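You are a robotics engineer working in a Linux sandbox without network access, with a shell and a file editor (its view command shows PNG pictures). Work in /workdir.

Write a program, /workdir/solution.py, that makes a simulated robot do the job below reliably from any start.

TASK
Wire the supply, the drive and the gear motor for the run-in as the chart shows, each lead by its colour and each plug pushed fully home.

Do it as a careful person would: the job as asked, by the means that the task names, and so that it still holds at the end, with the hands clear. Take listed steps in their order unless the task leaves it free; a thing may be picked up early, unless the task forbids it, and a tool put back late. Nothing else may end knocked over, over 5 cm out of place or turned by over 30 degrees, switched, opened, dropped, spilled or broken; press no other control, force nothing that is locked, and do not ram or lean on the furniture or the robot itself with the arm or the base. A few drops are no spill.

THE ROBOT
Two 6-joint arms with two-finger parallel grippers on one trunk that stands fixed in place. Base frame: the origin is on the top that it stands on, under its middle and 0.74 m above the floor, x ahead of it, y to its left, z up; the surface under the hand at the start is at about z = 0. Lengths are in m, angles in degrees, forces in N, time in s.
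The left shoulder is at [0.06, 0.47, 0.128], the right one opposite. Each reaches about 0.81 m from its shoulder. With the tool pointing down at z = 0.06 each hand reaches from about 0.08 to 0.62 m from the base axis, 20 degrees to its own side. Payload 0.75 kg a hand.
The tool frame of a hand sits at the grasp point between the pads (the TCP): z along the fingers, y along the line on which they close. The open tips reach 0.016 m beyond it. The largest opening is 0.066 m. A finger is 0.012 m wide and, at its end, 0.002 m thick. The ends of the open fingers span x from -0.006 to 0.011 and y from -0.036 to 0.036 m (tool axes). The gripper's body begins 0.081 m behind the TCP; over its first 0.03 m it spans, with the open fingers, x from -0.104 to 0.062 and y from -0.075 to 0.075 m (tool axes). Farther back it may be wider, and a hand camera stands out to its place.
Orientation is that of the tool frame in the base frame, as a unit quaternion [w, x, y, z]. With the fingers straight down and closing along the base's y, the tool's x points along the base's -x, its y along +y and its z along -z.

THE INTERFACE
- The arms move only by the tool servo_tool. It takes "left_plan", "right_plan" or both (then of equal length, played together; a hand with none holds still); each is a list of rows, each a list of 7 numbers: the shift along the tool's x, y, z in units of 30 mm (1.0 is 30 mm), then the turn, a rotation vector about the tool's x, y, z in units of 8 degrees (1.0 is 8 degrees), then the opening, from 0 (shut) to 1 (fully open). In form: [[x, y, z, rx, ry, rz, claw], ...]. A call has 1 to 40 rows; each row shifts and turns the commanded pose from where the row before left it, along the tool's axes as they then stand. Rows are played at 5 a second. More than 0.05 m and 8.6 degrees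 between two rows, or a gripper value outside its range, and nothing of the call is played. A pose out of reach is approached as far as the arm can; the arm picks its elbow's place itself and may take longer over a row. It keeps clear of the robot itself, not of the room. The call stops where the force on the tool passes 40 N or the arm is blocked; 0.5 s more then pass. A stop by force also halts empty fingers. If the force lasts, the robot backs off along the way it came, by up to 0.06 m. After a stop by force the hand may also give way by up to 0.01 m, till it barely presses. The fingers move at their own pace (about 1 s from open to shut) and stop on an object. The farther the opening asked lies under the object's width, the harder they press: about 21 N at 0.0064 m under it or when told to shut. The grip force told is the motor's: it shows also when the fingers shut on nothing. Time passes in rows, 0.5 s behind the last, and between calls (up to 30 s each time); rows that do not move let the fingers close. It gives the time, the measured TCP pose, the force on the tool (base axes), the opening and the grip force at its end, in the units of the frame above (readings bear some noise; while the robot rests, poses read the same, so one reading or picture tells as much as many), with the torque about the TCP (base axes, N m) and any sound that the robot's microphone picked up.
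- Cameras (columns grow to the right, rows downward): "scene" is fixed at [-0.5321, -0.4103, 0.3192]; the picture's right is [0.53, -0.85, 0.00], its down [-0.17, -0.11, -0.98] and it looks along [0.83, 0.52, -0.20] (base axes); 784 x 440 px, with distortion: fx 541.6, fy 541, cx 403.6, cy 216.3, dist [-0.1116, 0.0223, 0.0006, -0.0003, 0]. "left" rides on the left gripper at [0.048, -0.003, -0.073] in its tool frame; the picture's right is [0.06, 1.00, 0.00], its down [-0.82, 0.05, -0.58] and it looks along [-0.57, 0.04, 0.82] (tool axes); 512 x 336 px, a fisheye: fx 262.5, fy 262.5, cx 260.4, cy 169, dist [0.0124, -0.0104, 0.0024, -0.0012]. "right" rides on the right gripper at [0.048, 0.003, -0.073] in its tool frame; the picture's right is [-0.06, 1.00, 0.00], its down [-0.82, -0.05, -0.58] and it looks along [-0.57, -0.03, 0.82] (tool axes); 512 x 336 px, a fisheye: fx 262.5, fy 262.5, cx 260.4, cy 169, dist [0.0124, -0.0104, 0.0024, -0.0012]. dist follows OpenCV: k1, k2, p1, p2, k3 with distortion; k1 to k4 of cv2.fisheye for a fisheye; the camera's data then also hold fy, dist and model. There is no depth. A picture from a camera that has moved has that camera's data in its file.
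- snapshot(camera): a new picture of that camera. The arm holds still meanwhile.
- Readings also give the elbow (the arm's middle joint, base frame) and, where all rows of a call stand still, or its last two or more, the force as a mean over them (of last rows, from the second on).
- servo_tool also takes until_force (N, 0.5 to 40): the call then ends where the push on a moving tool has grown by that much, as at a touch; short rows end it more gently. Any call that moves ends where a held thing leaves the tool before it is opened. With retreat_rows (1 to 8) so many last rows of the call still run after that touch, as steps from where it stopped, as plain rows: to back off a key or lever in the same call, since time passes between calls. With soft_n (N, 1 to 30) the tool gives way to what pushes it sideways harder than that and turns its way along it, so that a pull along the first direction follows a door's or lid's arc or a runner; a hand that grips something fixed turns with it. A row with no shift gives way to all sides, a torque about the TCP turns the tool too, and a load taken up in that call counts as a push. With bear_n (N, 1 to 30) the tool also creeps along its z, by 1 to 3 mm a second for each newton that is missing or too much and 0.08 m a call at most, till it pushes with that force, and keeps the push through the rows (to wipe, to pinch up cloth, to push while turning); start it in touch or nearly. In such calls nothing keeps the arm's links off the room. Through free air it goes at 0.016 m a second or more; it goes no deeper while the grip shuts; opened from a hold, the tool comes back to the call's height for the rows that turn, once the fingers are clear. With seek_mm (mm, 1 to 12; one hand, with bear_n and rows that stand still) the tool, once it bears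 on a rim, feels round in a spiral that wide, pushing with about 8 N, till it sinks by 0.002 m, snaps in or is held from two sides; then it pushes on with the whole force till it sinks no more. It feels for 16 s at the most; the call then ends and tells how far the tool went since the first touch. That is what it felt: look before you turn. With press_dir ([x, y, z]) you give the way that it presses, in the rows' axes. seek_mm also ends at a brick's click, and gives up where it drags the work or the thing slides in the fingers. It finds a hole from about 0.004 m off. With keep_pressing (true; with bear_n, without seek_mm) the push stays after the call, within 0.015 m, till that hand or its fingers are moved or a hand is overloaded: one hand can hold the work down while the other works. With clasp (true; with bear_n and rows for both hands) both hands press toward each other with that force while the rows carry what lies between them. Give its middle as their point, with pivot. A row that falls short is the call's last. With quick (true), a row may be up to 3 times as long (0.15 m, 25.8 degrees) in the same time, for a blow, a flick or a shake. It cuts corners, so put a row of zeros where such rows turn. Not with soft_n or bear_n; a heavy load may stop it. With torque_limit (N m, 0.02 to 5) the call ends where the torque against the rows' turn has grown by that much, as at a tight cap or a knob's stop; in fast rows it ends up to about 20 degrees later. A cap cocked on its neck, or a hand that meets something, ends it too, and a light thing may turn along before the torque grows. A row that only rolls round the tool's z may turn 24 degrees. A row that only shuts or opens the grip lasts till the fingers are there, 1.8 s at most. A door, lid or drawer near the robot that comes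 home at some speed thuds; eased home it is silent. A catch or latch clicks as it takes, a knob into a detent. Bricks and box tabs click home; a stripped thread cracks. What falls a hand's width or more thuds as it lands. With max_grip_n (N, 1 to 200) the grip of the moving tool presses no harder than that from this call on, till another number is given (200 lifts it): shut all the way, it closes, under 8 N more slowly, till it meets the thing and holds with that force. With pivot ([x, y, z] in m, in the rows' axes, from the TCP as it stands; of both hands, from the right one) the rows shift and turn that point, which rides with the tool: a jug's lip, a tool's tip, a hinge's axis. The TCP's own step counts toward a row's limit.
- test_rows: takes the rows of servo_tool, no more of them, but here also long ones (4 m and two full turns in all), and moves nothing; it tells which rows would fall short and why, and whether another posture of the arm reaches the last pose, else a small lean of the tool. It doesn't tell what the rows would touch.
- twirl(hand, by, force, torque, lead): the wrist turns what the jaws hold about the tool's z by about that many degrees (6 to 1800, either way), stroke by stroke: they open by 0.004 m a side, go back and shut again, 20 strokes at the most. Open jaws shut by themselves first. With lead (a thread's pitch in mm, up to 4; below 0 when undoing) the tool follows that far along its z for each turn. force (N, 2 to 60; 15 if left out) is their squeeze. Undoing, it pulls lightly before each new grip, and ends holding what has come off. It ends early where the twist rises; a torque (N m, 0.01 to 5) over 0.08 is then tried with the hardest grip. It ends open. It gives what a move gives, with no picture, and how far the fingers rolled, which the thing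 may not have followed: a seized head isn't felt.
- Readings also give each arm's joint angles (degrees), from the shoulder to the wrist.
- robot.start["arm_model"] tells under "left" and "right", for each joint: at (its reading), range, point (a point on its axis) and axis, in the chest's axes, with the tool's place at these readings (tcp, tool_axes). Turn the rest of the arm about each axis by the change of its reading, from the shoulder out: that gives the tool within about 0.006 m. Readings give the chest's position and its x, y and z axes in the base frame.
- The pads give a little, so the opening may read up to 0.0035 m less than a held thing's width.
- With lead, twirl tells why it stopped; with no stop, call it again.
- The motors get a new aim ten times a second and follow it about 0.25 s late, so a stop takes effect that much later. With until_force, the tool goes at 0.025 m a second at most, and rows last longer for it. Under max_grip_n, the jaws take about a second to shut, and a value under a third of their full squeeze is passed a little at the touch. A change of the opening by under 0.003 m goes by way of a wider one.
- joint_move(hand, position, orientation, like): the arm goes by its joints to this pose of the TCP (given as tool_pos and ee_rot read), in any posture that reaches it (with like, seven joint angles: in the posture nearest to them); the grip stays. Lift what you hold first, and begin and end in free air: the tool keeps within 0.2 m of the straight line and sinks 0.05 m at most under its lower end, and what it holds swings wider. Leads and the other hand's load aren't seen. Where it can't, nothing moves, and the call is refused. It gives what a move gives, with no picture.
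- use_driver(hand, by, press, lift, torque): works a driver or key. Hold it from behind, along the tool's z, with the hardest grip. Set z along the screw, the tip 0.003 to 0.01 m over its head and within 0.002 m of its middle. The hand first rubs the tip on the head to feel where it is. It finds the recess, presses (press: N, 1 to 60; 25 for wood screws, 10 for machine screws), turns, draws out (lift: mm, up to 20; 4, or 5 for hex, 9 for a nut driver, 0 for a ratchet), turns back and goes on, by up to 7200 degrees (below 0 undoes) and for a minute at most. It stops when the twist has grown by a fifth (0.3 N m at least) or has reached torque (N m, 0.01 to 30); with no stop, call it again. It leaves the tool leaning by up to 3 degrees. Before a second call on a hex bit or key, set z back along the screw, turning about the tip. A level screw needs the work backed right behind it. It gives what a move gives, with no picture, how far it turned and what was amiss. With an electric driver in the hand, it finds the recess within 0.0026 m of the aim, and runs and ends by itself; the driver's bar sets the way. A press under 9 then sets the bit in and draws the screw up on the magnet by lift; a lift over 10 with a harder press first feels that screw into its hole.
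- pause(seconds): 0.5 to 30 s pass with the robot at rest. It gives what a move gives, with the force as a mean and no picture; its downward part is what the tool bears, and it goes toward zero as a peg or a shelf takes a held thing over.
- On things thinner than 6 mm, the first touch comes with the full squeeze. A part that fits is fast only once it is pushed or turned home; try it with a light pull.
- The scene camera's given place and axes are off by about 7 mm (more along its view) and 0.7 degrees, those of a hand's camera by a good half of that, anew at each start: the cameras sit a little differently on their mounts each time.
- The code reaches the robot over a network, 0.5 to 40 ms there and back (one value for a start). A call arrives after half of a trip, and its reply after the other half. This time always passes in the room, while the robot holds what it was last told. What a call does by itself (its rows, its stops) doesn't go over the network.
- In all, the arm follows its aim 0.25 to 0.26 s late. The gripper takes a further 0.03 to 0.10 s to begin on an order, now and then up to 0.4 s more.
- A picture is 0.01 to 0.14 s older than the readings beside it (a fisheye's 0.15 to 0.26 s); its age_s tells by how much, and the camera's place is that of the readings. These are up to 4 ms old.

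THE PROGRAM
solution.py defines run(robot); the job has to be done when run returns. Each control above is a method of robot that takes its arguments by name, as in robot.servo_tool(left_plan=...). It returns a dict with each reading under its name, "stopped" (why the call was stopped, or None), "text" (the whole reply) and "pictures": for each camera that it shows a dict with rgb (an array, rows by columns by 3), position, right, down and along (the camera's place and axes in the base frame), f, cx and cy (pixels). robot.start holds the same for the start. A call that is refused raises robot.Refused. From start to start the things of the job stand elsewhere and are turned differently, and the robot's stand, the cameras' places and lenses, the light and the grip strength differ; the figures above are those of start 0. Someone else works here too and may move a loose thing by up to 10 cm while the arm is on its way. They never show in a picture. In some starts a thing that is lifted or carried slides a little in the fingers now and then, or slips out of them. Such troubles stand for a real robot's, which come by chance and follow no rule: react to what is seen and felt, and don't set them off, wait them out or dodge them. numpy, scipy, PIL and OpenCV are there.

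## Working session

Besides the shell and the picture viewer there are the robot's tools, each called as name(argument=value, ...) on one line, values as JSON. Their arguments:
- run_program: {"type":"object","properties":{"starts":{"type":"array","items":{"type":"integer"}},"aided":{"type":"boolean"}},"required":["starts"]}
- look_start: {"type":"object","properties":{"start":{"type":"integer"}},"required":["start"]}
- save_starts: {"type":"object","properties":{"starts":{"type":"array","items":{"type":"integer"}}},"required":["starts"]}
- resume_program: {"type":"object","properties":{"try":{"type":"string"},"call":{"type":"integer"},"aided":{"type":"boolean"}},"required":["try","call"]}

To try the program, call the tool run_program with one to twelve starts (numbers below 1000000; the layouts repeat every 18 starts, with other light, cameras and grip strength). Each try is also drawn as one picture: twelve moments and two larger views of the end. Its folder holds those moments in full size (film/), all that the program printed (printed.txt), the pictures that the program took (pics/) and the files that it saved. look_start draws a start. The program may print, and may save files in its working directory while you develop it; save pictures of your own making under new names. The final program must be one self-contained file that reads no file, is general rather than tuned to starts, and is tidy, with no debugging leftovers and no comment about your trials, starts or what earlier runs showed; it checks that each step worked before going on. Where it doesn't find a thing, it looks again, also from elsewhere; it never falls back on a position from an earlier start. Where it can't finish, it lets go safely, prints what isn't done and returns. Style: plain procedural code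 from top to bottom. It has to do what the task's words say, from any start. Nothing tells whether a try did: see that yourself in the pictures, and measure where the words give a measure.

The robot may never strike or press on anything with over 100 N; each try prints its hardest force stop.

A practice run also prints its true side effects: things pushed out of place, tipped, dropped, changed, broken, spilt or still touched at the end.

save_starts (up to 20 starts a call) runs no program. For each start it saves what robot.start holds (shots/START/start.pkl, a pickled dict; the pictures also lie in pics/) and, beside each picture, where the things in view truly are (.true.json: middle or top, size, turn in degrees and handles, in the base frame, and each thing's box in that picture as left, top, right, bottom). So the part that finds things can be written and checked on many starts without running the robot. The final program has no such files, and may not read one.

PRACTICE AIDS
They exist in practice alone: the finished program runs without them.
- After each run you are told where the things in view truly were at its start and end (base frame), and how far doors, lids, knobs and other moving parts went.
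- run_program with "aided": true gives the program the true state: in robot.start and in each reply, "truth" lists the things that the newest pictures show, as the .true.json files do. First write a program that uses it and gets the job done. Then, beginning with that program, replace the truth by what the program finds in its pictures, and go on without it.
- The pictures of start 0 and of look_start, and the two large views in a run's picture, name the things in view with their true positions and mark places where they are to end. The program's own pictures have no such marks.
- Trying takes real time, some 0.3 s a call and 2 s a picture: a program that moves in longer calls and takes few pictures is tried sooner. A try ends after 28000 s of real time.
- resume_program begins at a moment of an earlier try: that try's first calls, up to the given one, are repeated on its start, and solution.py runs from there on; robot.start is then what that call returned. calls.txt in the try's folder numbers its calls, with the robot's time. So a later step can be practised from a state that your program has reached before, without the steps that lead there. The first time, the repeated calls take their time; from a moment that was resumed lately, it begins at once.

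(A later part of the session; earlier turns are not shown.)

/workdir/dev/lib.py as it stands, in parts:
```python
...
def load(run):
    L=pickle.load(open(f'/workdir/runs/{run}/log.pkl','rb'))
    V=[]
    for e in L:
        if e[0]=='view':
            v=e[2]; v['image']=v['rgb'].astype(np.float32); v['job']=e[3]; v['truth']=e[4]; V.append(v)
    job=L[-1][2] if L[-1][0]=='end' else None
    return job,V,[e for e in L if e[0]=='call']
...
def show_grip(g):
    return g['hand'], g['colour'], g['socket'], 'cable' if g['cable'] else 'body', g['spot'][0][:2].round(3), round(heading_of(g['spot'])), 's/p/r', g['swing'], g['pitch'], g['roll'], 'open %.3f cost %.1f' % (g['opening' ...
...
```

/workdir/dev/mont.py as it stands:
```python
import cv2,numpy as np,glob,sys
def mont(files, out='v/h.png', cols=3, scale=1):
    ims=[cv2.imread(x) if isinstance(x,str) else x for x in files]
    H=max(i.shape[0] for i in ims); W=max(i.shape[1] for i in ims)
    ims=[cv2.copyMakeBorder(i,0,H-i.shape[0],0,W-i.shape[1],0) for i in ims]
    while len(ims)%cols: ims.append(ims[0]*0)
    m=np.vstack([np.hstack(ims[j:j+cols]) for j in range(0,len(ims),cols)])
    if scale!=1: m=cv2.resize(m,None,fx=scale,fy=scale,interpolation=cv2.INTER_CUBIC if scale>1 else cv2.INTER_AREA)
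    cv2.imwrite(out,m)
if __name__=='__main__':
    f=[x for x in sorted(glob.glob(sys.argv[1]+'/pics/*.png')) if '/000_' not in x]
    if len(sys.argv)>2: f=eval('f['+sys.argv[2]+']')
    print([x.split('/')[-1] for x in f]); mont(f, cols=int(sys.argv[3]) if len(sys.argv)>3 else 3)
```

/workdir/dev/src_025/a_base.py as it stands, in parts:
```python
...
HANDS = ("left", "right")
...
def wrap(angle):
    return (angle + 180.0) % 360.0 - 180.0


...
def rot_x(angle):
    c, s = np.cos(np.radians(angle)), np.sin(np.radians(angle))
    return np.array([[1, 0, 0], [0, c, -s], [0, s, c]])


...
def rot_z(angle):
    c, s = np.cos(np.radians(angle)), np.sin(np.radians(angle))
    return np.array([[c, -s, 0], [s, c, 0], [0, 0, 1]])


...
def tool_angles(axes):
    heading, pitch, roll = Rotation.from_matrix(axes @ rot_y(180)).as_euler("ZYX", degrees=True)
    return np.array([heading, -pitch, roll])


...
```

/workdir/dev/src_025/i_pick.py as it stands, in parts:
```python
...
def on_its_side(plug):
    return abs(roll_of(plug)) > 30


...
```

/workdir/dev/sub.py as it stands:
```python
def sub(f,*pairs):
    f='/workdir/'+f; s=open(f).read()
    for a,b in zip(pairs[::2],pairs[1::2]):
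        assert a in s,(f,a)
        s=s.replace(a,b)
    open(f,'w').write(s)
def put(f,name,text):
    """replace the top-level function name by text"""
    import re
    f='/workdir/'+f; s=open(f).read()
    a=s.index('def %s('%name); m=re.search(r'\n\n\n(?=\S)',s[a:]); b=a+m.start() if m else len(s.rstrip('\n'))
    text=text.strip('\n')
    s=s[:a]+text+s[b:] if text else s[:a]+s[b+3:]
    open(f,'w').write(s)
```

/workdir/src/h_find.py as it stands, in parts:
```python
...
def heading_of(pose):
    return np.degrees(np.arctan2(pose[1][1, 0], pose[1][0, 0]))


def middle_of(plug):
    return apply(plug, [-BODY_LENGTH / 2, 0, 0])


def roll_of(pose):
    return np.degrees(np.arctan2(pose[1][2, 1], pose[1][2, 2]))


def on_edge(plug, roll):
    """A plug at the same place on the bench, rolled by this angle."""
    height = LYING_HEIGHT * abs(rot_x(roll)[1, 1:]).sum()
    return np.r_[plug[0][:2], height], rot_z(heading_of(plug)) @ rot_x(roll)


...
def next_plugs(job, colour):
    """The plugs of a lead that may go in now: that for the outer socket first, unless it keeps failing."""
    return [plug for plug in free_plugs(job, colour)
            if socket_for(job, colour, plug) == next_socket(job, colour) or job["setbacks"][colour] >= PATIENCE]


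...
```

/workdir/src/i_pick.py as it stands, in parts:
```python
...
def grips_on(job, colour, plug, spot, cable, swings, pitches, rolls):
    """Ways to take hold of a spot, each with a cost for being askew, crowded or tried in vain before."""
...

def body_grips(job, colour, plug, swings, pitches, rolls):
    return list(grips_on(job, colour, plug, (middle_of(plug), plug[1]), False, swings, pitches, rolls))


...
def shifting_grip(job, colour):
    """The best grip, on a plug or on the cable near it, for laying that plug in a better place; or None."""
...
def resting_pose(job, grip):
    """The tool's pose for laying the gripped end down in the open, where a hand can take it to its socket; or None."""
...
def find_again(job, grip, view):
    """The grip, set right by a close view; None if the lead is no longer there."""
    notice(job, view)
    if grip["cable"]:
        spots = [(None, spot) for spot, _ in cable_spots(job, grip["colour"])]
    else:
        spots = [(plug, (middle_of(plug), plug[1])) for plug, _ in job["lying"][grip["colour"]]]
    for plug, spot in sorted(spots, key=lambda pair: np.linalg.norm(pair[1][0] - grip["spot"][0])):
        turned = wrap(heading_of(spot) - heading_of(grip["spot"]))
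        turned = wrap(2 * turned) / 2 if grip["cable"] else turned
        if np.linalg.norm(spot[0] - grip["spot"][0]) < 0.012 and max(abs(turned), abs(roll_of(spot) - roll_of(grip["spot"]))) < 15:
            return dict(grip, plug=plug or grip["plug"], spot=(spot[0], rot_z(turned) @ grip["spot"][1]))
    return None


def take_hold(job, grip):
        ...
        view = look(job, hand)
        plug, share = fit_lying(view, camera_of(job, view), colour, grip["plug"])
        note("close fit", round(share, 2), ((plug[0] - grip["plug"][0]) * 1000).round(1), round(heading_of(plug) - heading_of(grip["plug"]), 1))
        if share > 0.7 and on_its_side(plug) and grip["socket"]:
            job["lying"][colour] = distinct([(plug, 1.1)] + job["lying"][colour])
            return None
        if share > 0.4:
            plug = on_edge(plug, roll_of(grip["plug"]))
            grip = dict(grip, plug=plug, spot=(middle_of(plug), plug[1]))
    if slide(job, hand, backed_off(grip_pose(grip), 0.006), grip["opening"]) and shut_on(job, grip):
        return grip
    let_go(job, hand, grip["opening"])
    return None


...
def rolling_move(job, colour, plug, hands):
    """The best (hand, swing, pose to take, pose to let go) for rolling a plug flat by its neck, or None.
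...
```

```bash
cd /workdir; export OMP_NUM_THREADS=1; cat > /tmp/t.py <<'EOF'
import sys; sys.path.insert(0,'/workdir/dev')
from lib import *
for run,n in (('025_start10',263),('025_start12',69),('025_start13',80),('025_start13',62),('025_start14',67),('025_start17',66),('025_start17',78)):
    job=pickle.load(open(f'runs/{run}/check{n}.pkl','rb')); job['rolls']=0
    if not next_plugs(job,'green'): print(run,n,'none'); continue
    p=on_edge(next_plugs(job,'green')[0],90); job['lying']['green']=[(p,1)]
    t=time.time(); m=rolling_move(job,'green',p,HANDS)
    print(run,n,job['bench'].round(2),middle_of(p)[:2],round(heading_of(p)), m and (m[0],m[1],tool_angles(m[2][1]).round(),m[3][0],tool_angles(m[3][1]).round()),'%.1f s'%(time.time()-t))
    t=time.time(); g=shifting_grip(job,'green'); r=g and resting_pose(job,g); print('    shift',g and show_grip(g), r and (r[0],tool_angles(r[1]).round()),'%.1f s'%(time.time()-t))
EOF
timeout 500 python3 /tmp/t.py
```

```text
025_start10 263 [ 0.23 -0.06 -0.38] [-0.132 -0.092] 111 ('right', 0, array([111.,   0., -47.]), array([-0.13 , -0.112,  0.017]), array([115.,  -0.,  37.])) 0.2 s
    shift ('right', 'green', None, 'cable', array([-0.116, -0.126]), 110, 's/p/r', 0, 0, 0, 'open 0.020 cost 3.5') (array([-0.098, -0.155,  0.016]), array([89.,  0.,  0.])) 2.8 s
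025_start12 69 [ 0.24 -0.06  0.4 ] [-0.123 -0.101] 83 ('right', 0, array([ 83.,   0., -47.]), array([-0.143, -0.117,  0.017]), array([92., -0., 37.])) 0.2 s
    shift ('right', 'green', None, 'cable', array([-0.126, -0.12 ]), 80, 's/p/r', 0, 0, 0, 'open 0.020 cost 3.4') (array([-0.1  , -0.107,  0.016]), array([87.,  0.,  0.])) 1.9 s
025_start13 80 [ 0.23 -0.06 -0.12] [-0.084 -0.086] 72 ('right', 0, array([ 72.,  -0., -36.]), array([-0.131, -0.088,  0.018]), array([89.,  0., 28.])) 0.3 s
    shift ('right', 'green', None, 'cable', array([-0.09 , -0.102]), 70, 's/p/r', 0, 0, 0, 'open 0.013 cost 5.5') (array([-0.088, -0.132,  0.016]), array([58.,  0.,  0.])) 1.8 s
025_start13 62 none
025_start14 67 [ 0.23 -0.01  0.04] [-0.126 -0.115] 87 ('right', 0, array([ 87.,  -0., -37.]), array([-0.121, -0.135,  0.017]), array([87.,  0., 37.])) 0.2 s
    shift ('right', 'green', None, 'cable', array([-0.132, -0.15 ]), 80, 's/p/r', 0, 0, 0, 'open 0.020 cost 3.4') (array([-0.083, -0.122,  0.016]), array([83.,  0.,  0.])) 2.2 s
025_start17 66 [ 0.24 -0.01 -0.07] [-0.195 -0.282] -97 ('right', 180, array([ 83.,   0., -42.]), array([-0.184, -0.258,  0.016]), array([83., -0., 42.])) 0.1 s
    shift ('right', 'green', None, 'cable', array([-0.194, -0.272]), 90, 's/p/r', 0, 0, 0, 'open 0.020 cost 3.7') (array([-0.127, -0.259,  0.016]), array([127.,   0.,   0.])) 5.8 s
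025_start17 78 [ 0.24 -0.01 -0.07] [-0.195 -0.282] -97 ('right', 180, array([ 83.,   0., -42.]), array([-0.184, -0.258,  0.016]), array([83., -0., 42.])) 0.2 s
    shift ('right', 'green', None, 'cable', array([-0.194, -0.264]), 90, 's/p/r', 0, 0, 0, 'open 0.020 cost 3.3') (array([-0.132, -0.252,  0.016]), array([127.,   0.,   0.])) 6.2 s<string>:1200: RuntimeWarning: divide by zero encountered in divide
<string>:1200: RuntimeWarning: invalid value encountered in divide
<string>:80: RuntimeWarning: invalid value encountered in matmul
```

```bash
cd /workdir; export OMP_NUM_THREADS=1; cat > /tmp/ed.py <<'EOF'
import sys; sys.path.insert(0,'/workdir/dev')
from sub import sub, put
sub('src/i_pick.py',
 '''def body_grips(job, colour, plug, swings, pitches, rolls):
    return list(grips_on(job, colour, plug, (middle_of(plug), plug[1]), False, swings, pitches, rolls))
''','''def body_spot(plug):
    """The middle of a plug's body, with axes square to the faces that stand most upright."""
    return middle_of(plug), rot_z(heading_of(plug)) @ rot_x(wrap(4 * roll_of(plug)) / 4)


def body_grips(job, colour, plug, swings, pitches, rolls):
    return list(grips_on(job, colour, plug, body_spot(plug), False, swings, pitches, rolls))
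''',
 '''        spots = [(plug, (middle_of(plug), plug[1])) for plug, _ in job["lying"][grip["colour"]]]
''','''        spots = [(plug, body_spot(plug)) for plug, _ in job["lying"][grip["colour"]] if not (grip["socket"] and on_its_side(plug))]
''',
 '''spot=(middle_of(plug), plug[1]))''','''spot=body_spot(plug))''')
EOF
python3 /tmp/ed.py; timeout 500 python3 /tmp/t.py | grep shift; dev/build.sh; rm -rf dev/src_029; cp -r src dev/src_029
```

```text
    shift ('right', 'green', None, 'body', array([-0.132, -0.092]), 111, 's/p/r', 180, 10, 0, 'open 0.031 cost 0.7') (array([-0.08 , -0.091,  0.018]), array([-90.,  10.,   0.])) 3.0 s
    shift ('right', 'green', None, 'body', array([-0.123, -0.101]), 83, 's/p/r', 0, -5, 0, 'open 0.031 cost 1.4') (array([-0.1  , -0.086,  0.016]), array([90., -5.,  0.])) 1.8 s
    shift ('right', 'green', None, 'body', array([-0.084, -0.086]), 72, 's/p/r', 20, 10, 0, 'open 0.030 cost 3.0') (array([-0.083, -0.116,  0.018]), array([60., 10.,  0.])) 1.7 s
    shift ('right', 'green', None, 'body', array([-0.126, -0.115]), 87, 's/p/r', 0, -5, 0, 'open 0.031 cost 1.4') (array([-0.08 , -0.086,  0.016]), array([90., -5.,  0.])) 2.4 s
    shift ('right', 'green', None, 'body', array([-0.195, -0.282]), -97, 's/p/r', 180, -5, 0, 'open 0.031 cost 0.8') (array([-0.122, -0.267,  0.016]), array([120.,  -5.,   0.])) 6.0 s
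    shift ('right', 'green', None, 'body', array([-0.195, -0.282]), -97, 's/p/r', 180, -5, 0, 'open 0.031 cost 0.8') (array([-0.122, -0.267,  0.016]), array([120.,  -5.,   0.])) 6.0 s
1936 solution.py
```

run_program(starts=[10,12,13,14,17], aided=true)

```text
start 10: the program ran to its end; ended at 906 s after 504 calls; force stops 0; side effects: none; picture: runs/029_start10/film.png
truly, at the start (base frame, m): red lead middle [0.121, 0.058, 0.003]; red plug middle [0.125, 0.238, 0.008], turned -1.0 degrees; red plug middle [0.117, -0.122, 0.008], turned 179.0 degrees; black lead middle [0.19, -0.01, 0.004]; black plug middle [0.165, 0.167, 0.008], turned 6.0 degrees; black plug middle [0.194, -0.187, 0.008], turned 173.0 degrees; orange lead middle [0.2, -0.145, 0.003]; orange plug middle [0.215, 0.029, 0.008], turned -13.0 degrees; orange plug middle [0.205, -0.321, 0.008], turned -179.0 degrees; green lead middle [0.064, 0.002, 0.003]; green plug middle [0.066, 0.181, 0.008], turned -1.0 degrees; green plug middle [0.062, -0.178, 0.008], turned 179.0 degrees; wiring chart middle [0.471, -0.059, 0.142], turned -99.0 degrees
truly, at the end (base frame, m): red lead middle [0.145, 0.129, 0.025]; red plug middle [0.222, 0.24, 0.048], turned -89.0 degrees; red plug middle [0.222, 0.022, 0.048], turned -90.0 degrees; black lead middle [0.143, 0.078, 0.028]; black plug middle [0.222, 0.14, 0.048], turned -90.0 degrees; black plug middle [0.222, -0.03, 0.048], turned -91.0 degrees; orange lead middle [0.139, -0.173, 0.026]; orange plug middle [0.22, -0.086, 0.048], turned -90.0 degrees; orange plug middle [0.22, -0.27, 0.048], turned -90.0 degrees; green lead middle [0.134, -0.233, 0.035]; green plug middle [0.221, -0.142, 0.048], turned -90.0 degrees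; green plug middle [0.221, -0.328, 0.048], turned -89.0 degrees
 1 [ 0.4 -0.  -0.9] [-4.1 -3.1  3.5] [0. 0. 0.]
[433]    push 5 [ 3.2 -0.1 -0.8] [-7.4 -7.7  3.9] [0. 0. 0.]
[434]    push 8 [ 4.2 -0.1 -0.6] [-9.1 -4.4  2.4] [ 0.  -0.1  0.5]
[435]    push 12 [ 7.4  0.1 -0.8] [-11.4  -5.1   4.7] [ 0.  -0.2  0.8]
   !! call 436 None [('heard', 'snap')]
[436]    push 15 [ 9.3  0.2 -0.8] [-15.7  -6.2   4.4] [ 0.  -0.3  1.2]
[437]    push 17 [ 9.3  0.1 -1. ] [-20.2  -8.    6.5] [ 0.  -0.3  1.2]
[442]    home? motor POWER 1.0 1.0 [ 0.7 -0.1  0.1] [ 0.2 -0.2 -0.1]
checkpoint 441
[442] == LEAD orange 7 [0, 0, 0, 0] {'orange': -3.1}
[444] survey right -0.11 0.06 0 [([-0.058, 0.025], 68, 0, 1.0)]
[444] GRIP right orange None cable [-0.07 -0.01] 70 s/p/r 0 0 -10 open 0.020 cost 1.9
[450] shut 0.0 0.002 [0.2 0.2 0.4]
[451] lay down at [-0.117  -0.0593  0.0159] [ 62.4746   0.     -10.    ]
checkpoint 456
[456] == LEAD orange 7 [0, 0, 1, 0] {'orange': -3.1}
[458] survey right -0.11 0.06 0 [([-0.1, -0.033], 32, 0, 1.0)]
[458] GRIP right orange MOTOR body [-0.1   -0.033] 32 s/p/r 0 19 0 open 0.031 cost 0.0
[462] close fit 1.0 [0.2 0.3 0. ] 0.1
[465] shut 0.0 0.0138 [-0.7 -0.9 -0.9]
checkpoint 467
[469]    held 0.93 [ 12.8  -0.1 -15.8] [-0.2 18.9 -0.1]
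[469]    tip [-27.6  -2.1  -2.6] off [-0.3  0.   0.2]
[473]    push 0 [-0.4  0.7  0.5] [-0.4 -1.7  0.1] [0. 0. 0.]
[474]    push 4 [ 1.1  0.  -0.3] [-4.5 -4.   2. ] [0. 0. 0.]
[475]    push 7 [ 2.5 -0.1 -0.4] [ -8.2 -10.2   2.8] [0. 0. 0.]
[476]    push 11 [ 4.4 -0.  -0.4] [ -9.8 -11.8   3.3] [ 0.  -0.   0.2]
[477]    push 14 [ 4.9 -0.  -0.4] [ -9.9 -13.2   2.7] [ 0.  -0.1  0.2]
   !! call 478 None [('heard', 'snap')]
[478]    push 18 [ 9.3 -0.  -0.3] [-12.  -13.5   1.9] [ 0.  -0.1  0.2]
[479]    push 20 [ 9.3 -0.2 -0.3] [-12.6  -9.6   6.6] [ 0.  -0.1  0.2]
[480]    push 22 [ 9.3 -0.2 -0.4] [-14.  -13.8   5. ] [ 0.  -0.1  0.2]
[481]    push 24 [ 9.3  0.  -0.7] [-17.1 -16.7   4.4] [ 0.  -0.1  0.2]
[486]    home? MOTOR 1.0 1.0 [ 0.7 -0.1  0. ] [ 0.1 -0.1 -0.6]
[488]    home? motor ENCODER 0.7 1.0 [0.6 0.3 0. ] [ 1.2 -0.   1. ]
[490]    home? motor POWER 0.97 1.0 [ 0.8 -0.   0.1] [-0.1 -0.2  0.4]
[492]    home? ENCODER 0.92 1.0 [1.2 0.1 0.1] [ 0.2 -0.3 -0.1]
[494]    home? MOTOR 1.0 1.0 [ 0.5 -0.1  0.1] [ 0.3 -0.3 -0.5]
[496]    home? - 0.82 1.0 [-0.5  0.2  0.1] [-0.  -0.4 -0.6]
[498]    home? + 1.0 1.0 [-0.1 -0.  -0. ] [ 0.2  0.  -0.6]
[501]    home? 0 V 0.92 1.0 [0.1 0.  0.1] [ 0.3 -0.2 -0.6]
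[503]    home? 24 V 0.97 1.0 [-0.  -0.1  0. ] [0.1 0.  0.5]
cpu 122 s, robot time 906.0, calls 504

start 12: the program ran to its end; ended at 814 s after 438 calls; force stops 0; side effects: none; picture: runs/029_start12/film.png
truly, at the start (base frame, m): red lead middle [0.139, 0.082, 0.003]; red plug middle [0.181, 0.257, 0.008], turned -14.0 degrees; red plug middle [0.097, -0.094, 0.008], turned 167.0 degrees; black lead middle [0.196, -0.06, 0.003]; black plug middle [0.208, 0.12, 0.008], turned -4.0 degrees; black plug middle [0.183, -0.239, 0.008], turned 176.0 degrees; orange lead middle [0.161, -0.078, 0.003]; orange plug middle [0.223, 0.081, 0.008], turned -36.0 degrees; orange plug middle [0.147, -0.254, 0.008], turned -180.0 degrees; green lead middle [0.071, -0.101, 0.003]; green plug middle [0.055, 0.078, 0.008], turned 5.0 degrees; green plug middle [0.087, -0.279, 0.008], turned -175.0 degrees; wiring chart middle [0.499, -0.151, 0.142], turned -78.0 degrees
truly, at the end (base frame, m): red lead middle [0.14, 0.136, 0.035]; red plug middle [0.222, 0.24, 0.048], turned -89.0 degrees; red plug middle [0.222, 0.022, 0.048], turned -91.0 degrees; black lead middle [0.15, 0.05, 0.023]; black plug middle [0.222, 0.14, 0.048], turned -90.0 degrees; black plug middle [0.222, -0.03, 0.048], turned -89.0 degrees; orange lead middle [0.135, -0.167, 0.032]; orange plug middle [0.22, -0.086, 0.048], turned -89.0 degrees; orange plug middle [0.22, -0.27, 0.048], turned -90.0 degrees; green lead middle [0.162, -0.249, 0.031]; green plug middle [0.221, -0.142, 0.048], turned 90.0 degrees; green plug middle [0.221, -0.328, 0.048], turned -90.0 degrees
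 orange motor POWER body [-0.117 -0.041] -59 s/p/r -8 14 11 open 0.033 cost 1.3
[369] close fit 1.0 [ 0.1 -0.5  0. ] -0.1
[372] shut 0.0 0.0137 [ 0.2 -0.6 -0.2]
[373] pull [-0.1163 -0.042 ] to [-0.13  -0.251  0.09 ] 0 end [-0.0319  0.153 ] -> [-0.1237 -0.0166] 66
checkpoint 375
[377]    held 0.98 [ 11.4  -0.2 -15.7] [-0.3 14.1 -0.1]
[377]    tip [-26.9  -0.4  -0.8] off [ 0.3 -0.1  0.3]
[381]    push 1 [ 0.6 -0.  -0.4] [-5.2 -8.   1. ] [0. 0. 0.]
[382]    push 4 [ 2.1 -0.1 -0.4] [-8.1 -6.9  2.5] [0. 0. 0.]
[383]    push 8 [ 3.9  0.1 -0.5] [-11.5  -7.7   4.7] [0. 0. 0.]
[384]    push 11 [ 6.8  0.  -0.2] [-11.5  -5.4   4.6] [ 0.  -0.1  0.2]
   !! call 385 None [('heard', 'snap')]
[385]    push 15 [ 8.7  0.1 -0.6] [-16.   -8.    4.8] [ 0.  -0.1  0.3]
[386]    push 17 [ 8.8  0.1 -1. ] [-19.4  -9.5   6.6] [ 0.  -0.1  0.3]
[391]    home? motor POWER 1.0 1.0 [0.5 0.2 0.1] [-0.1 -0.3  0.2]
checkpoint 390
[391] == LEAD orange 7 [0, 0, 0, 0] {'orange': -3.1}
[393] survey right -0.11 0.06 0 [([-0.105, 0.024], 60, 0, 1.0)]
[393] GRIP right orange MOTOR body [-0.105  0.024] 60 s/p/r 0 19 0 open 0.031 cost 4.4
[397] close fit 1.0 [0.6 0.5 0. ] 0.1
[400] shut 0.0 0.0139 [-0.1  0.7  0.1]
checkpoint 402
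[404]    held 0.96 [ 10.9  -0.1 -16.1] [-0.1 19.1 -0. ]
[404]    tip [-27.5  -1.6   0.2] off [-0.1  0.1  0.1]
[408]    push 0 [-0.2 -0.  -0.5] [-2.2 -6.8 -2.8] [0. 0. 0.]
[409]    push 4 [ 1.3  0.1 -0.6] [-3.2 -4.4  1.9] [0. 0. 0.]
[410]    push 7 [ 2.7  0.1 -0.4] [ -7.5 -10.    1.8] [0. 0. 0.]
[411]    push 11 [ 4.1  0.3 -0.5] [ -8.9 -10.6   2.3] [ 0.  -0.1  0.2]
[412]    push 14 [ 5.1  0.2 -0.5] [-11.3 -10.    5.2] [ 0.  -0.3  0.4]
   !! call 413 None [('heard', 'snap')]
[413]    push 18 [ 8.5  0.3 -0.5] [ -8.9 -10.4   3.7] [ 0.  -0.4  0.6]
[414]    push 20 [ 9.1  0.2 -0.6] [-13.2 -12.5   3.9] [ 0.  -0.4  0.6]
[415]    push 22 [ 9.1  0.3 -0.6] [-16.2 -15.1   5.9] [ 0.  -0.4  0.6]
[420]    home? MOTOR 1.0 1.0 [0.4 0.2 0. ] [-0.1  0.   0.1]
[422]    home? motor ENCODER 0.92 1.0 [1.  0.  0.1] [-0.5 -0.4  0.2]
[424]    home? motor POWER 1.0 1.0 [ 0.8 -0.1  0. ] [ 0.1 -0.1 -0.4]
[426]    home? ENCODER 0.92 1.0 [ 1.  -0.2  0.1] [-0.6 -0.3  0.1]
[428]    home? MOTOR 1.0 1.0 [0.7 0.2 0.1] [ 0.  -0.2  0.1]
[430]    home? - 0.92 1.0 [ 0.4 -0.2  0. ] [ 0.1 -0.1  0.6]
[432]    home? + 1.0 1.0 [0.1 0.  0.1] [-0.  -0.3 -1. ]
[435]    home? 0 V 0.92 1.0 [-0.2 -0.   0.1] [ 0.2 -0.3 -0.8]
[437]    home? 24 V 0.92 1.0 [-0.2 -0.1  0. ] [ 0.5 -0.1  0.7]
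cpu 117 s, robot time 814.2, calls 438

start 13: the program ran to its end; ended at 849 s after 451 calls; force stops 0; side effects: none; picture: runs/029_start13/film.png
truly, at the start (base frame, m): red lead middle [0.111, 0.007, 0.003]; red plug middle [0.103, 0.187, 0.008], turned 3.0 degrees; red plug middle [0.122, -0.173, 0.008], turned -177.0 degrees; black lead middle [0.194, -0.067, 0.003]; black plug middle [0.18, 0.113, 0.008], turned 4.0 degrees; black plug middle [0.207, -0.246, 0.008], turned -176.0 degrees; orange lead middle [0.132, -0.068, 0.003]; orange plug middle [0.125, 0.109, 0.008], turned 2.0 degrees; orange plug middle [0.138, -0.246, 0.008], turned -178.0 degrees; green lead middle [0.047, -0.008, 0.003]; green plug middle [0.026, 0.17, 0.008], turned 7.0 degrees; green plug middle [0.068, -0.186, 0.008], turned -173.0 degrees; wiring chart middle [0.512, -0.003, 0.142], turned -84.0 degrees
truly, at the end (base frame, m): red lead middle [0.144, 0.126, 0.028]; red plug middle [0.222, 0.24, 0.048], turned -89.0 degrees; red plug middle [0.222, 0.022, 0.048], turned -90.0 degrees; black lead middle [0.14, 0.078, 0.031]; black plug middle [0.222, 0.14, 0.048], turned -90.0 degrees; black plug middle [0.222, -0.03, 0.048], turned -89.0 degrees; orange lead middle [0.135, -0.182, 0.029]; orange plug middle [0.22, -0.086, 0.047], turned -176.0 degrees; orange plug middle [0.22, -0.27, 0.048], turned -90.0 degrees; green lead middle [0.038, -0.223, 0.014]; green plug middle [0.075, -0.092, 0.008], turned 125.0 degrees; green plug middle [0.141, -0.287, 0.01], turned -34.0 degrees
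}
[375] survey right -0.11 0.06 0 [([-0.121, -0.026], 92, 0, 1.0)]
[375] GRIP right orange MOTOR body [-0.121 -0.026] 92 s/p/r 0 19 0 open 0.031 cost 0.0
[379] close fit 1.0 [0.1 0.4 0. ] -0.0
[382] shut 0.0 0.0139 [-1.1  0.4 -0.1]
checkpoint 384
[386]    held 1.0 [ 10.6  -0.  -15.9] [ 0.2 19.3  0.1]
[386]    tip [-27.9  -1.6   0.1] off [-0.  -0.  -0.7]
[393]    push 3 [-0.1  0.3  0.2] [-4.6 -5.9  4.5] [0. 0. 0.]
[394]    push 6 [ 2.2 -0.   0.2] [ -5.8 -11.    3.3] [0. 0. 0.]
[395]    push 10 [3.5 0.  0.3] [-7.  -7.2  3.3] [0. 0. 0.]
[396]    push 13 [4.3 0.2 0. ] [-10.8 -11.4   4.1] [ 0.  -0.  -0.3]
[397]    push 17 [ 5.1  0.5 -0.5] [-12.2  -9.4   6.4] [ 0.  -0.2 -0.6]
   !! call 398 None [('heard', 'snap')]
[398]    push 20 [ 8.9  0.2 -0.6] [-13.1 -14.4   7. ] [ 0.  -0.4 -0.6]
[399]    push 22 [ 9.1  0.3 -0.6] [-15.3 -10.9   8.9] [ 0.  -0.4 -0.6]
[404]    home? MOTOR 1.0 1.0 [-0.6  0.2  0.1] [-0.1 -0.3 -0.9]
checkpoint 403
[404] == LEAD green 7 [0, 0, 0, 11] {'green': 0.3}
[404] GRIP right green ENCODER body [-0.142 -0.084] 95 s/p/r 0 19 0 open 0.031 cost 5.0
[406] not there [([-0.14, -0.085], 95, -90, 0.83)]
checkpoint 405
[406] == LEAD green 7 [0, 0, 0, 12] {'green': 2.6}
[406] GRIP right green None cable [-0.112 -0.238] 120 s/p/r 0 0 0 open 0.020 cost 7.3
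[412] shut 0.0 0.0022 [ 0.1 -0.3 -0.1]
[413] lay down at [-0.2238 -0.1712  0.0157] [84.8993  0.      0.    ]
   !! call 414 None [('heard', 'pop')]
[420]    home? motor ENCODER 0.0 0.0 [0. 0. 0.] [0. 0. 0.]
[422]    home? motor ENCODER 0.0 0.0 [0. 0. 0.] [0. 0. 0.]
[424]    home? motor ENCODER 0.0 0.0 [0. 0. 0.] [0. 0. 0.]
[426]    home? motor POWER 1.0 1.0 [ 0.  -0.1  0. ] [-0.  -0.1 -0.4]
[428]    home? MOTOR 1.0 1.0 [-0.5  0.2  0.1] [-0.3 -0.3 -0.8]
[430]    home? - 1.0 1.0 [-0.5  0.   0.1] [-0.2 -0.4  0.2]
[432]    home? + 1.0 1.0 [-0.1  0.   0. ] [-0.  -0.  -0.1]
[435]    home? 0 V 0.95 1.0 [-0.2 -0.   0.1] [ 0.4 -0.5 -0.4]
[437]    home? 24 V 0.95 1.0 [ 0.1  0.1 -0. ] [0.5 0.1 1. ]
[439]    home? 24 V 0.97 1.0 [0. 0. 0.] [ 0.3 -0.   0.9]
[441]    home? 0 V 0.94 1.0 [-0.1  0.1  0.1] [ 0.3 -0.4 -0.2]
[443]    home? + 1.0 1.0 [-0.   0.1  0. ] [ 0.7 -0.1 -0.2]
[445]    home? - 1.0 1.0 [-0.4  0.   0.1] [ 0.3 -0.4  0.2]
[448]    home? MOTOR 1.0 1.0 [-0.7 -0.1  0.1] [-0.  -0.4 -1.2]
[450]    home? motor POWER 1.0 1.0 [-0.  -0.1  0.1] [ 0.4 -0.2 -0.4]
Not done: the green lead is not plugged into ENCODER.
Not done: the green lead is not plugged into motor ENCODER.
cpu 381 s, robot time 848.8, calls 451

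start 14: the program ran to its end; ended at 957 s after 515 calls; force stops 0; side effects: none; picture: runs/029_start14/film.png
truly, at the start (base frame, m): red lead middle [0.146, 0.179, 0.003]; red plug middle [0.13, 0.358, 0.008], turned 5.0 degrees; red plug middle [0.163, 0.0, 0.008], turned -175.0 degrees; black lead middle [0.186, 0.069, 0.003]; black plug middle [0.174, 0.249, 0.008], turned 4.0 degrees; black plug middle [0.197, -0.111, 0.008], turned -176.0 degrees; orange lead middle [0.133, -0.001, 0.003]; orange plug middle [0.13, 0.177, 0.008], turned 1.0 degrees; orange plug middle [0.136, -0.179, 0.008], turned -179.0 degrees; green lead middle [0.049, -0.031, 0.003]; green plug middle [0.035, 0.148, 0.008], turned 5.0 degrees; green plug middle [0.063, -0.21, 0.008], turned -175.0 degrees; wiring chart middle [0.535, -0.019, 0.142], turned -103.0 degrees
truly, at the end (base frame, m): red lead middle [0.143, 0.187, 0.031]; red plug middle [0.222, 0.29, 0.048], turned -90.0 degrees; red plug middle [0.222, 0.072, 0.048], turned -90.0 degrees; black lead middle [0.132, 0.111, 0.031]; black plug middle [0.222, 0.19, 0.048], turned -90.0 degrees; black plug middle [0.222, 0.02, 0.048], turned -90.0 degrees; orange lead middle [0.133, -0.126, 0.037]; orange plug middle [0.219, -0.037, 0.049], turned -48.0 degrees; orange plug middle [0.22, -0.22, 0.048], turned -91.0 degrees; green lead middle [0.141, -0.227, 0.013]; green plug middle [0.085, -0.085, 0.008], turned -172.0 degrees; green plug middle [0.221, -0.278, 0.048], turned -90.0 degrees
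6 [ 9.3 -0.1 -0.7] [-13.4  -7.    3.7] [0. 0. 1.]
[436]    push 18 [ 9.3 -0.1 -0.8] [-16.9 -10.    3.7] [0. 0. 1.]
[441]    home? motor POWER 1.0 1.0 [ 0.8 -0.2  0. ] [-0.1 -0.1 -0.3]
checkpoint 440
[441] == LEAD orange 6 [0, 0, 0, 13] {'orange': -0.9, 'green': 3.0}
[443] survey right -0.11 0.06 0 [([-0.129, -0.048], 94, 0, 1.0)]
[443] GRIP right orange MOTOR body [-0.129 -0.048] 94 s/p/r 0 19 0 open 0.031 cost 0.2
[447] close fit 1.0 [ 0.2 -0.1  0. ] -0.0
[450] shut 0.0 0.0137 [-0.3  1.9  1.3]
checkpoint 452
[454]    held 0.98 [  9.2   0.1 -17.1] [ 0.1 19.5  0. ]
[454]    tip [-27.5   0.2   0.8] off [ 0.6 -0.2 -0.1]
[458]    push 0 [-1.1  1.  -0.1] [-2.1 -1.8  4.1] [0. 0. 0.]
[459]    push 4 [ 0.6  0.9 -0.1] [-3.4 -6.   2.3] [0. 0. 0.]
[460]    push 7 [1.7 0.7 0. ] [-5.8 -8.9  3.5] [0. 0. 0.]
[461]    push 11 [ 3.   0.7 -0.2] [ -8.6 -13.6   2.3] [0. 0. 0.]
[462]    push 14 [ 3.4  0.8 -0.1] [ -9.9 -10.7   4.7] [ 0.  -0.4 -0. ]
[463]    push 18 [ 4.4  0.8 -0.3] [-12.7 -11.2   5.1] [ 0.  -0.9 -0.2]
   !! call 464 None [('heard', 'snap')]
[464]    push 21 [ 8.3  0.8 -0.5] [-13.1 -12.4   3.9] [ 0.  -1.5 -0.2]
[465]    push 23 [ 8.3  0.8 -0.4] [-13.4 -13.8   4.2] [ 0.  -1.5 -0.2]
[466]    push 25 [ 8.3  0.9 -0.6] [-15.  -16.    6.6] [ 0.  -1.5 -0.2]
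[471]    home? MOTOR 1.0 1.0 [0.6 0.1 0.1] [-0.4 -0.2 -0.1]
checkpoint 470
[471] == LEAD green 7 [0, 0, 0, 13] {'green': 3.0}
[474] ROLL right [-0.107 -0.079] 87 -90 [ 87.  -0. -33.] [-0.15  -0.093  0.016] [104.   0.  41.]
[478] neck 0.0068 [-1.06 -0.87  7.15]
[486] now [([-0.149, -0.078], 97, 0, 0.71)]
[488]    home? motor ENCODER 0.88 1.0 [1.1 0.  0.1] [ 0.1 -0.2 -0.4]
[490]    home? motor POWER 1.0 1.0 [-2.1  0.4  0.1] [-0.3 -0.4 -4.5]
[494]    push 10 [ 6.5 -0.5 -1.8] [-5.6 -0.7 -6.1] [0. 0. 0.]
[495]    push 13 [ 7.6 -0.2 -1.8] [-10.   -7.7   1.6] [0.  0.4 1.1]
[496]    push 17 [ 9.  -0.1 -1.7] [-9.6 -4.8 -7.3] [0.  0.5 2.1]
[497]    push 20 [ 9.4 -0.  -1.8] [-15.3  -8.5 -10.2] [0.  0.5 3. ]
[498]    push 24 [ 9.5 -0.  -2.1] [-22.8 -10.8   4.9] [0.  0.5 3.8]
[503]    home? motor POWER 0.97 1.0 [0.9 0.1 0.1] [-0.4 -0.3 -0.4]
[505]    home? MOTOR 1.0 1.0 [ 0.4 -0.1  0. ] [-1.1 -0.1  3.8]
[507]    home? - 0.97 1.0 [ 0.  -0.1  0.1] [-0.2 -0.4  0. ]
[510]    home? + 1.0 1.0 [ 0.2 -0.1  0. ] [ 0.1 -0.1 -0.4]
[512]    home? 0 V 0.93 1.0 [0.5 0.  0.1] [ 0.5 -0.4  0. ]
[514]    home? 24 V 0.98 1.0 [0.4 0.  0. ] [ 0.2 -0.1  0.5]
Not done: the green lead is not plugged into ENCODER.
cpu 124 s, robot time 956.5, calls 515

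start 17: the program ran to its end; ended at 854 s after 454 calls; force stops 0; side effects: none; picture: runs/029_start17/film.png
truly, at the start (base frame, m): red lead middle [0.051, 0.037, 0.003]; red plug middle [0.114, 0.206, 0.008], turned -20.0 degrees; red plug middle [-0.01, -0.132, 0.008], turned 160.0 degrees; black lead middle [0.202, 0.019, 0.003]; black plug middle [0.199, 0.196, 0.008], turned -3.0 degrees; black plug middle [0.164, -0.144, 0.008], turned 146.0 degrees; orange lead middle [0.198, -0.106, 0.004]; orange plug middle [0.221, 0.071, 0.008], turned -7.0 degrees; orange plug middle [0.18, -0.283, 0.008], turned 177.0 degrees; green lead middle [0.054, -0.114, 0.003]; green plug middle [0.067, 0.065, 0.008], turned -3.0 degrees; green plug middle [0.041, -0.293, 0.008], turned 177.0 degrees; wiring chart middle [0.529, -0.001, 0.142], turned -74.0 degrees
truly, at the end (base frame, m): red lead middle [0.144, 0.186, 0.024]; red plug middle [0.222, 0.29, 0.048], turned -90.0 degrees; red plug middle [0.222, 0.072, 0.048], turned -90.0 degrees; black lead middle [0.15, 0.126, 0.028]; black plug middle [0.222, 0.19, 0.048], turned -91.0 degrees; black plug middle [0.222, 0.02, 0.048], turned -90.0 degrees; orange lead middle [0.136, -0.127, 0.039]; orange plug middle [0.22, -0.036, 0.048], turned 89.0 degrees; orange plug middle [0.22, -0.22, 0.048], turned -90.0 degrees; green lead middle [0.164, -0.198, 0.03]; green plug middle [0.221, -0.092, 0.048], turned 91.0 degrees; green plug middle [0.221, -0.278, 0.048], turned -90.0 degrees
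[-0.7 19.6 -0.2]
[378]    tip [-28.8  -0.1  -0.2] off [-0.1 -0.  -0. ]
[383]    push 2 [ 1.  -0.1 -0. ] [-3.1 -3.9  0.2] [0. 0. 0.]
[384]    push 6 [ 3.1 -0.3  0.1] [-8.6 -7.3  3. ] [0. 0. 0.]
[385]    push 9 [ 4.2 -0.1  0.2] [-10.   -7.7   6.4] [ 0.   0.3 -0.1]
   !! call 386 None [('heard', 'snap')]
[386]    push 13 [ 8.5 -0.  -0. ] [-10.4  -8.5   5.1] [ 0.   0.2 -0.3]
[387]    push 15 [ 8.9 -0.1 -0.1] [-14.4  -8.9   8.4] [ 0.   0.2 -0.3]
[388]    push 17 [ 8.9 -0.1 -0.3] [-17.6 -10.3   8. ] [ 0.   0.2 -0.3]
[393]    home? motor POWER 1.0 1.0 [0.5 0.3 0.1] [-0.3 -0.4  0. ]
checkpoint 392
[393] == LEAD orange 7 [0, 0, 0, 0] {'orange': -3.1}
[395] survey right -0.13 0.1 -20 [([-0.13, -0.167], 33, 0, 1.0)]
[395] GRIP right orange None cable [-0.178 -0.218] 60 s/p/r 0 0 0 open 0.020 cost 2.9
[401] shut 0.0 0.0024 [-0.   0.2 -0.2]
[402] lay down at [-0.167  -0.1021  0.0157] [57.2439 -0.      0.    ]
checkpoint 407
[407] == LEAD orange 7 [0, 0, 1, 0] {'orange': -3.1}
[409] survey right -0.13 0.1 -20 [([-0.139, -0.044], 52, 0, 1.0)]
[409] GRIP right orange MOTOR body [-0.139 -0.044] 52 s/p/r 0 19 0 open 0.031 cost 0.3
[413] close fit 1.0 [0. 0. 0.] 0.2
[416] shut 0.0 0.0141 [0.6 0.6 0. ]
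checkpoint 418
[420]    held 0.96 [ 10.8  -0.  -16.1] [-0.2 19.1 -0.1]
[420]    tip [-27.   -0.1   0.8] off [0.4 0.1 0. ]
[424]    push 0 [-0.1 -0.1 -0. ] [-2.2 -7.4  0.1] [0. 0. 0.]
[425]    push 4 [ 1.  -0.   0.1] [-3.6 -6.9  1.9] [0. 0. 0.]
[426]    push 7 [ 2.2  0.1 -0. ] [-7.2 -8.   4.2] [0. 0. 0.]
[427]    push 11 [ 3.5  0.1 -0.3] [-8.9 -9.4  6.2] [0. 0. 0.]
[428]    push 14 [ 3.9  0.3 -0.3] [-10.9 -13.8   5.9] [ 0.  -0.2  0. ]
[429]    push 18 [ 6.6  0.1 -0.3] [-10.2  -8.3   4.6] [ 0.  -0.3  0. ]
   !! call 430 None [('heard', 'snap')]
[430]    push 21 [ 8.8  0.3 -0.4] [-11.9 -13.9   6.9] [ 0.  -0.3  0. ]
[431]    push 23 [ 8.8  0.4 -0.4] [-15.4 -15.9   6.8] [ 0.  -0.3  0. ]
[436]    home? MOTOR 1.0 1.0 [0.5 0.1 0.1] [-0.1 -0.3 -0.8]
[438]    home? motor ENCODER 0.95 1.0 [ 1.4 -0.1  0.1] [-1.2 -0.2 -1. ]
[440]    home? motor POWER 1.0 1.0 [0.6 0.  0.1] [-0.3 -0.3 -0.2]
[442]    home? ENCODER 0.98 1.0 [ 1.1 -0.6  0.1] [ 0.2 -0.5 -0.1]
[444]    home? MOTOR 1.0 1.0 [0.8 0.2 0.1] [-0.5 -0.4 -0.6]
[446]    home? - 0.88 1.0 [ 0.2 -0.1  0.1] [-0.2 -0.4  0.5]
[449]    home? + 1.0 1.0 [ 0.  -0.   0.1] [ 0.2 -0.3 -0.6]
[451]    home? 0 V 0.93 1.0 [-0.1  0.1  0.1] [ 0.2 -0.5 -0.7]
[453]    home? 24 V 0.98 1.0 [ 0.5 -0.   0.1] [ 0.2 -0.2  0. ]
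cpu 141 s, robot time 854.0, calls 454
```

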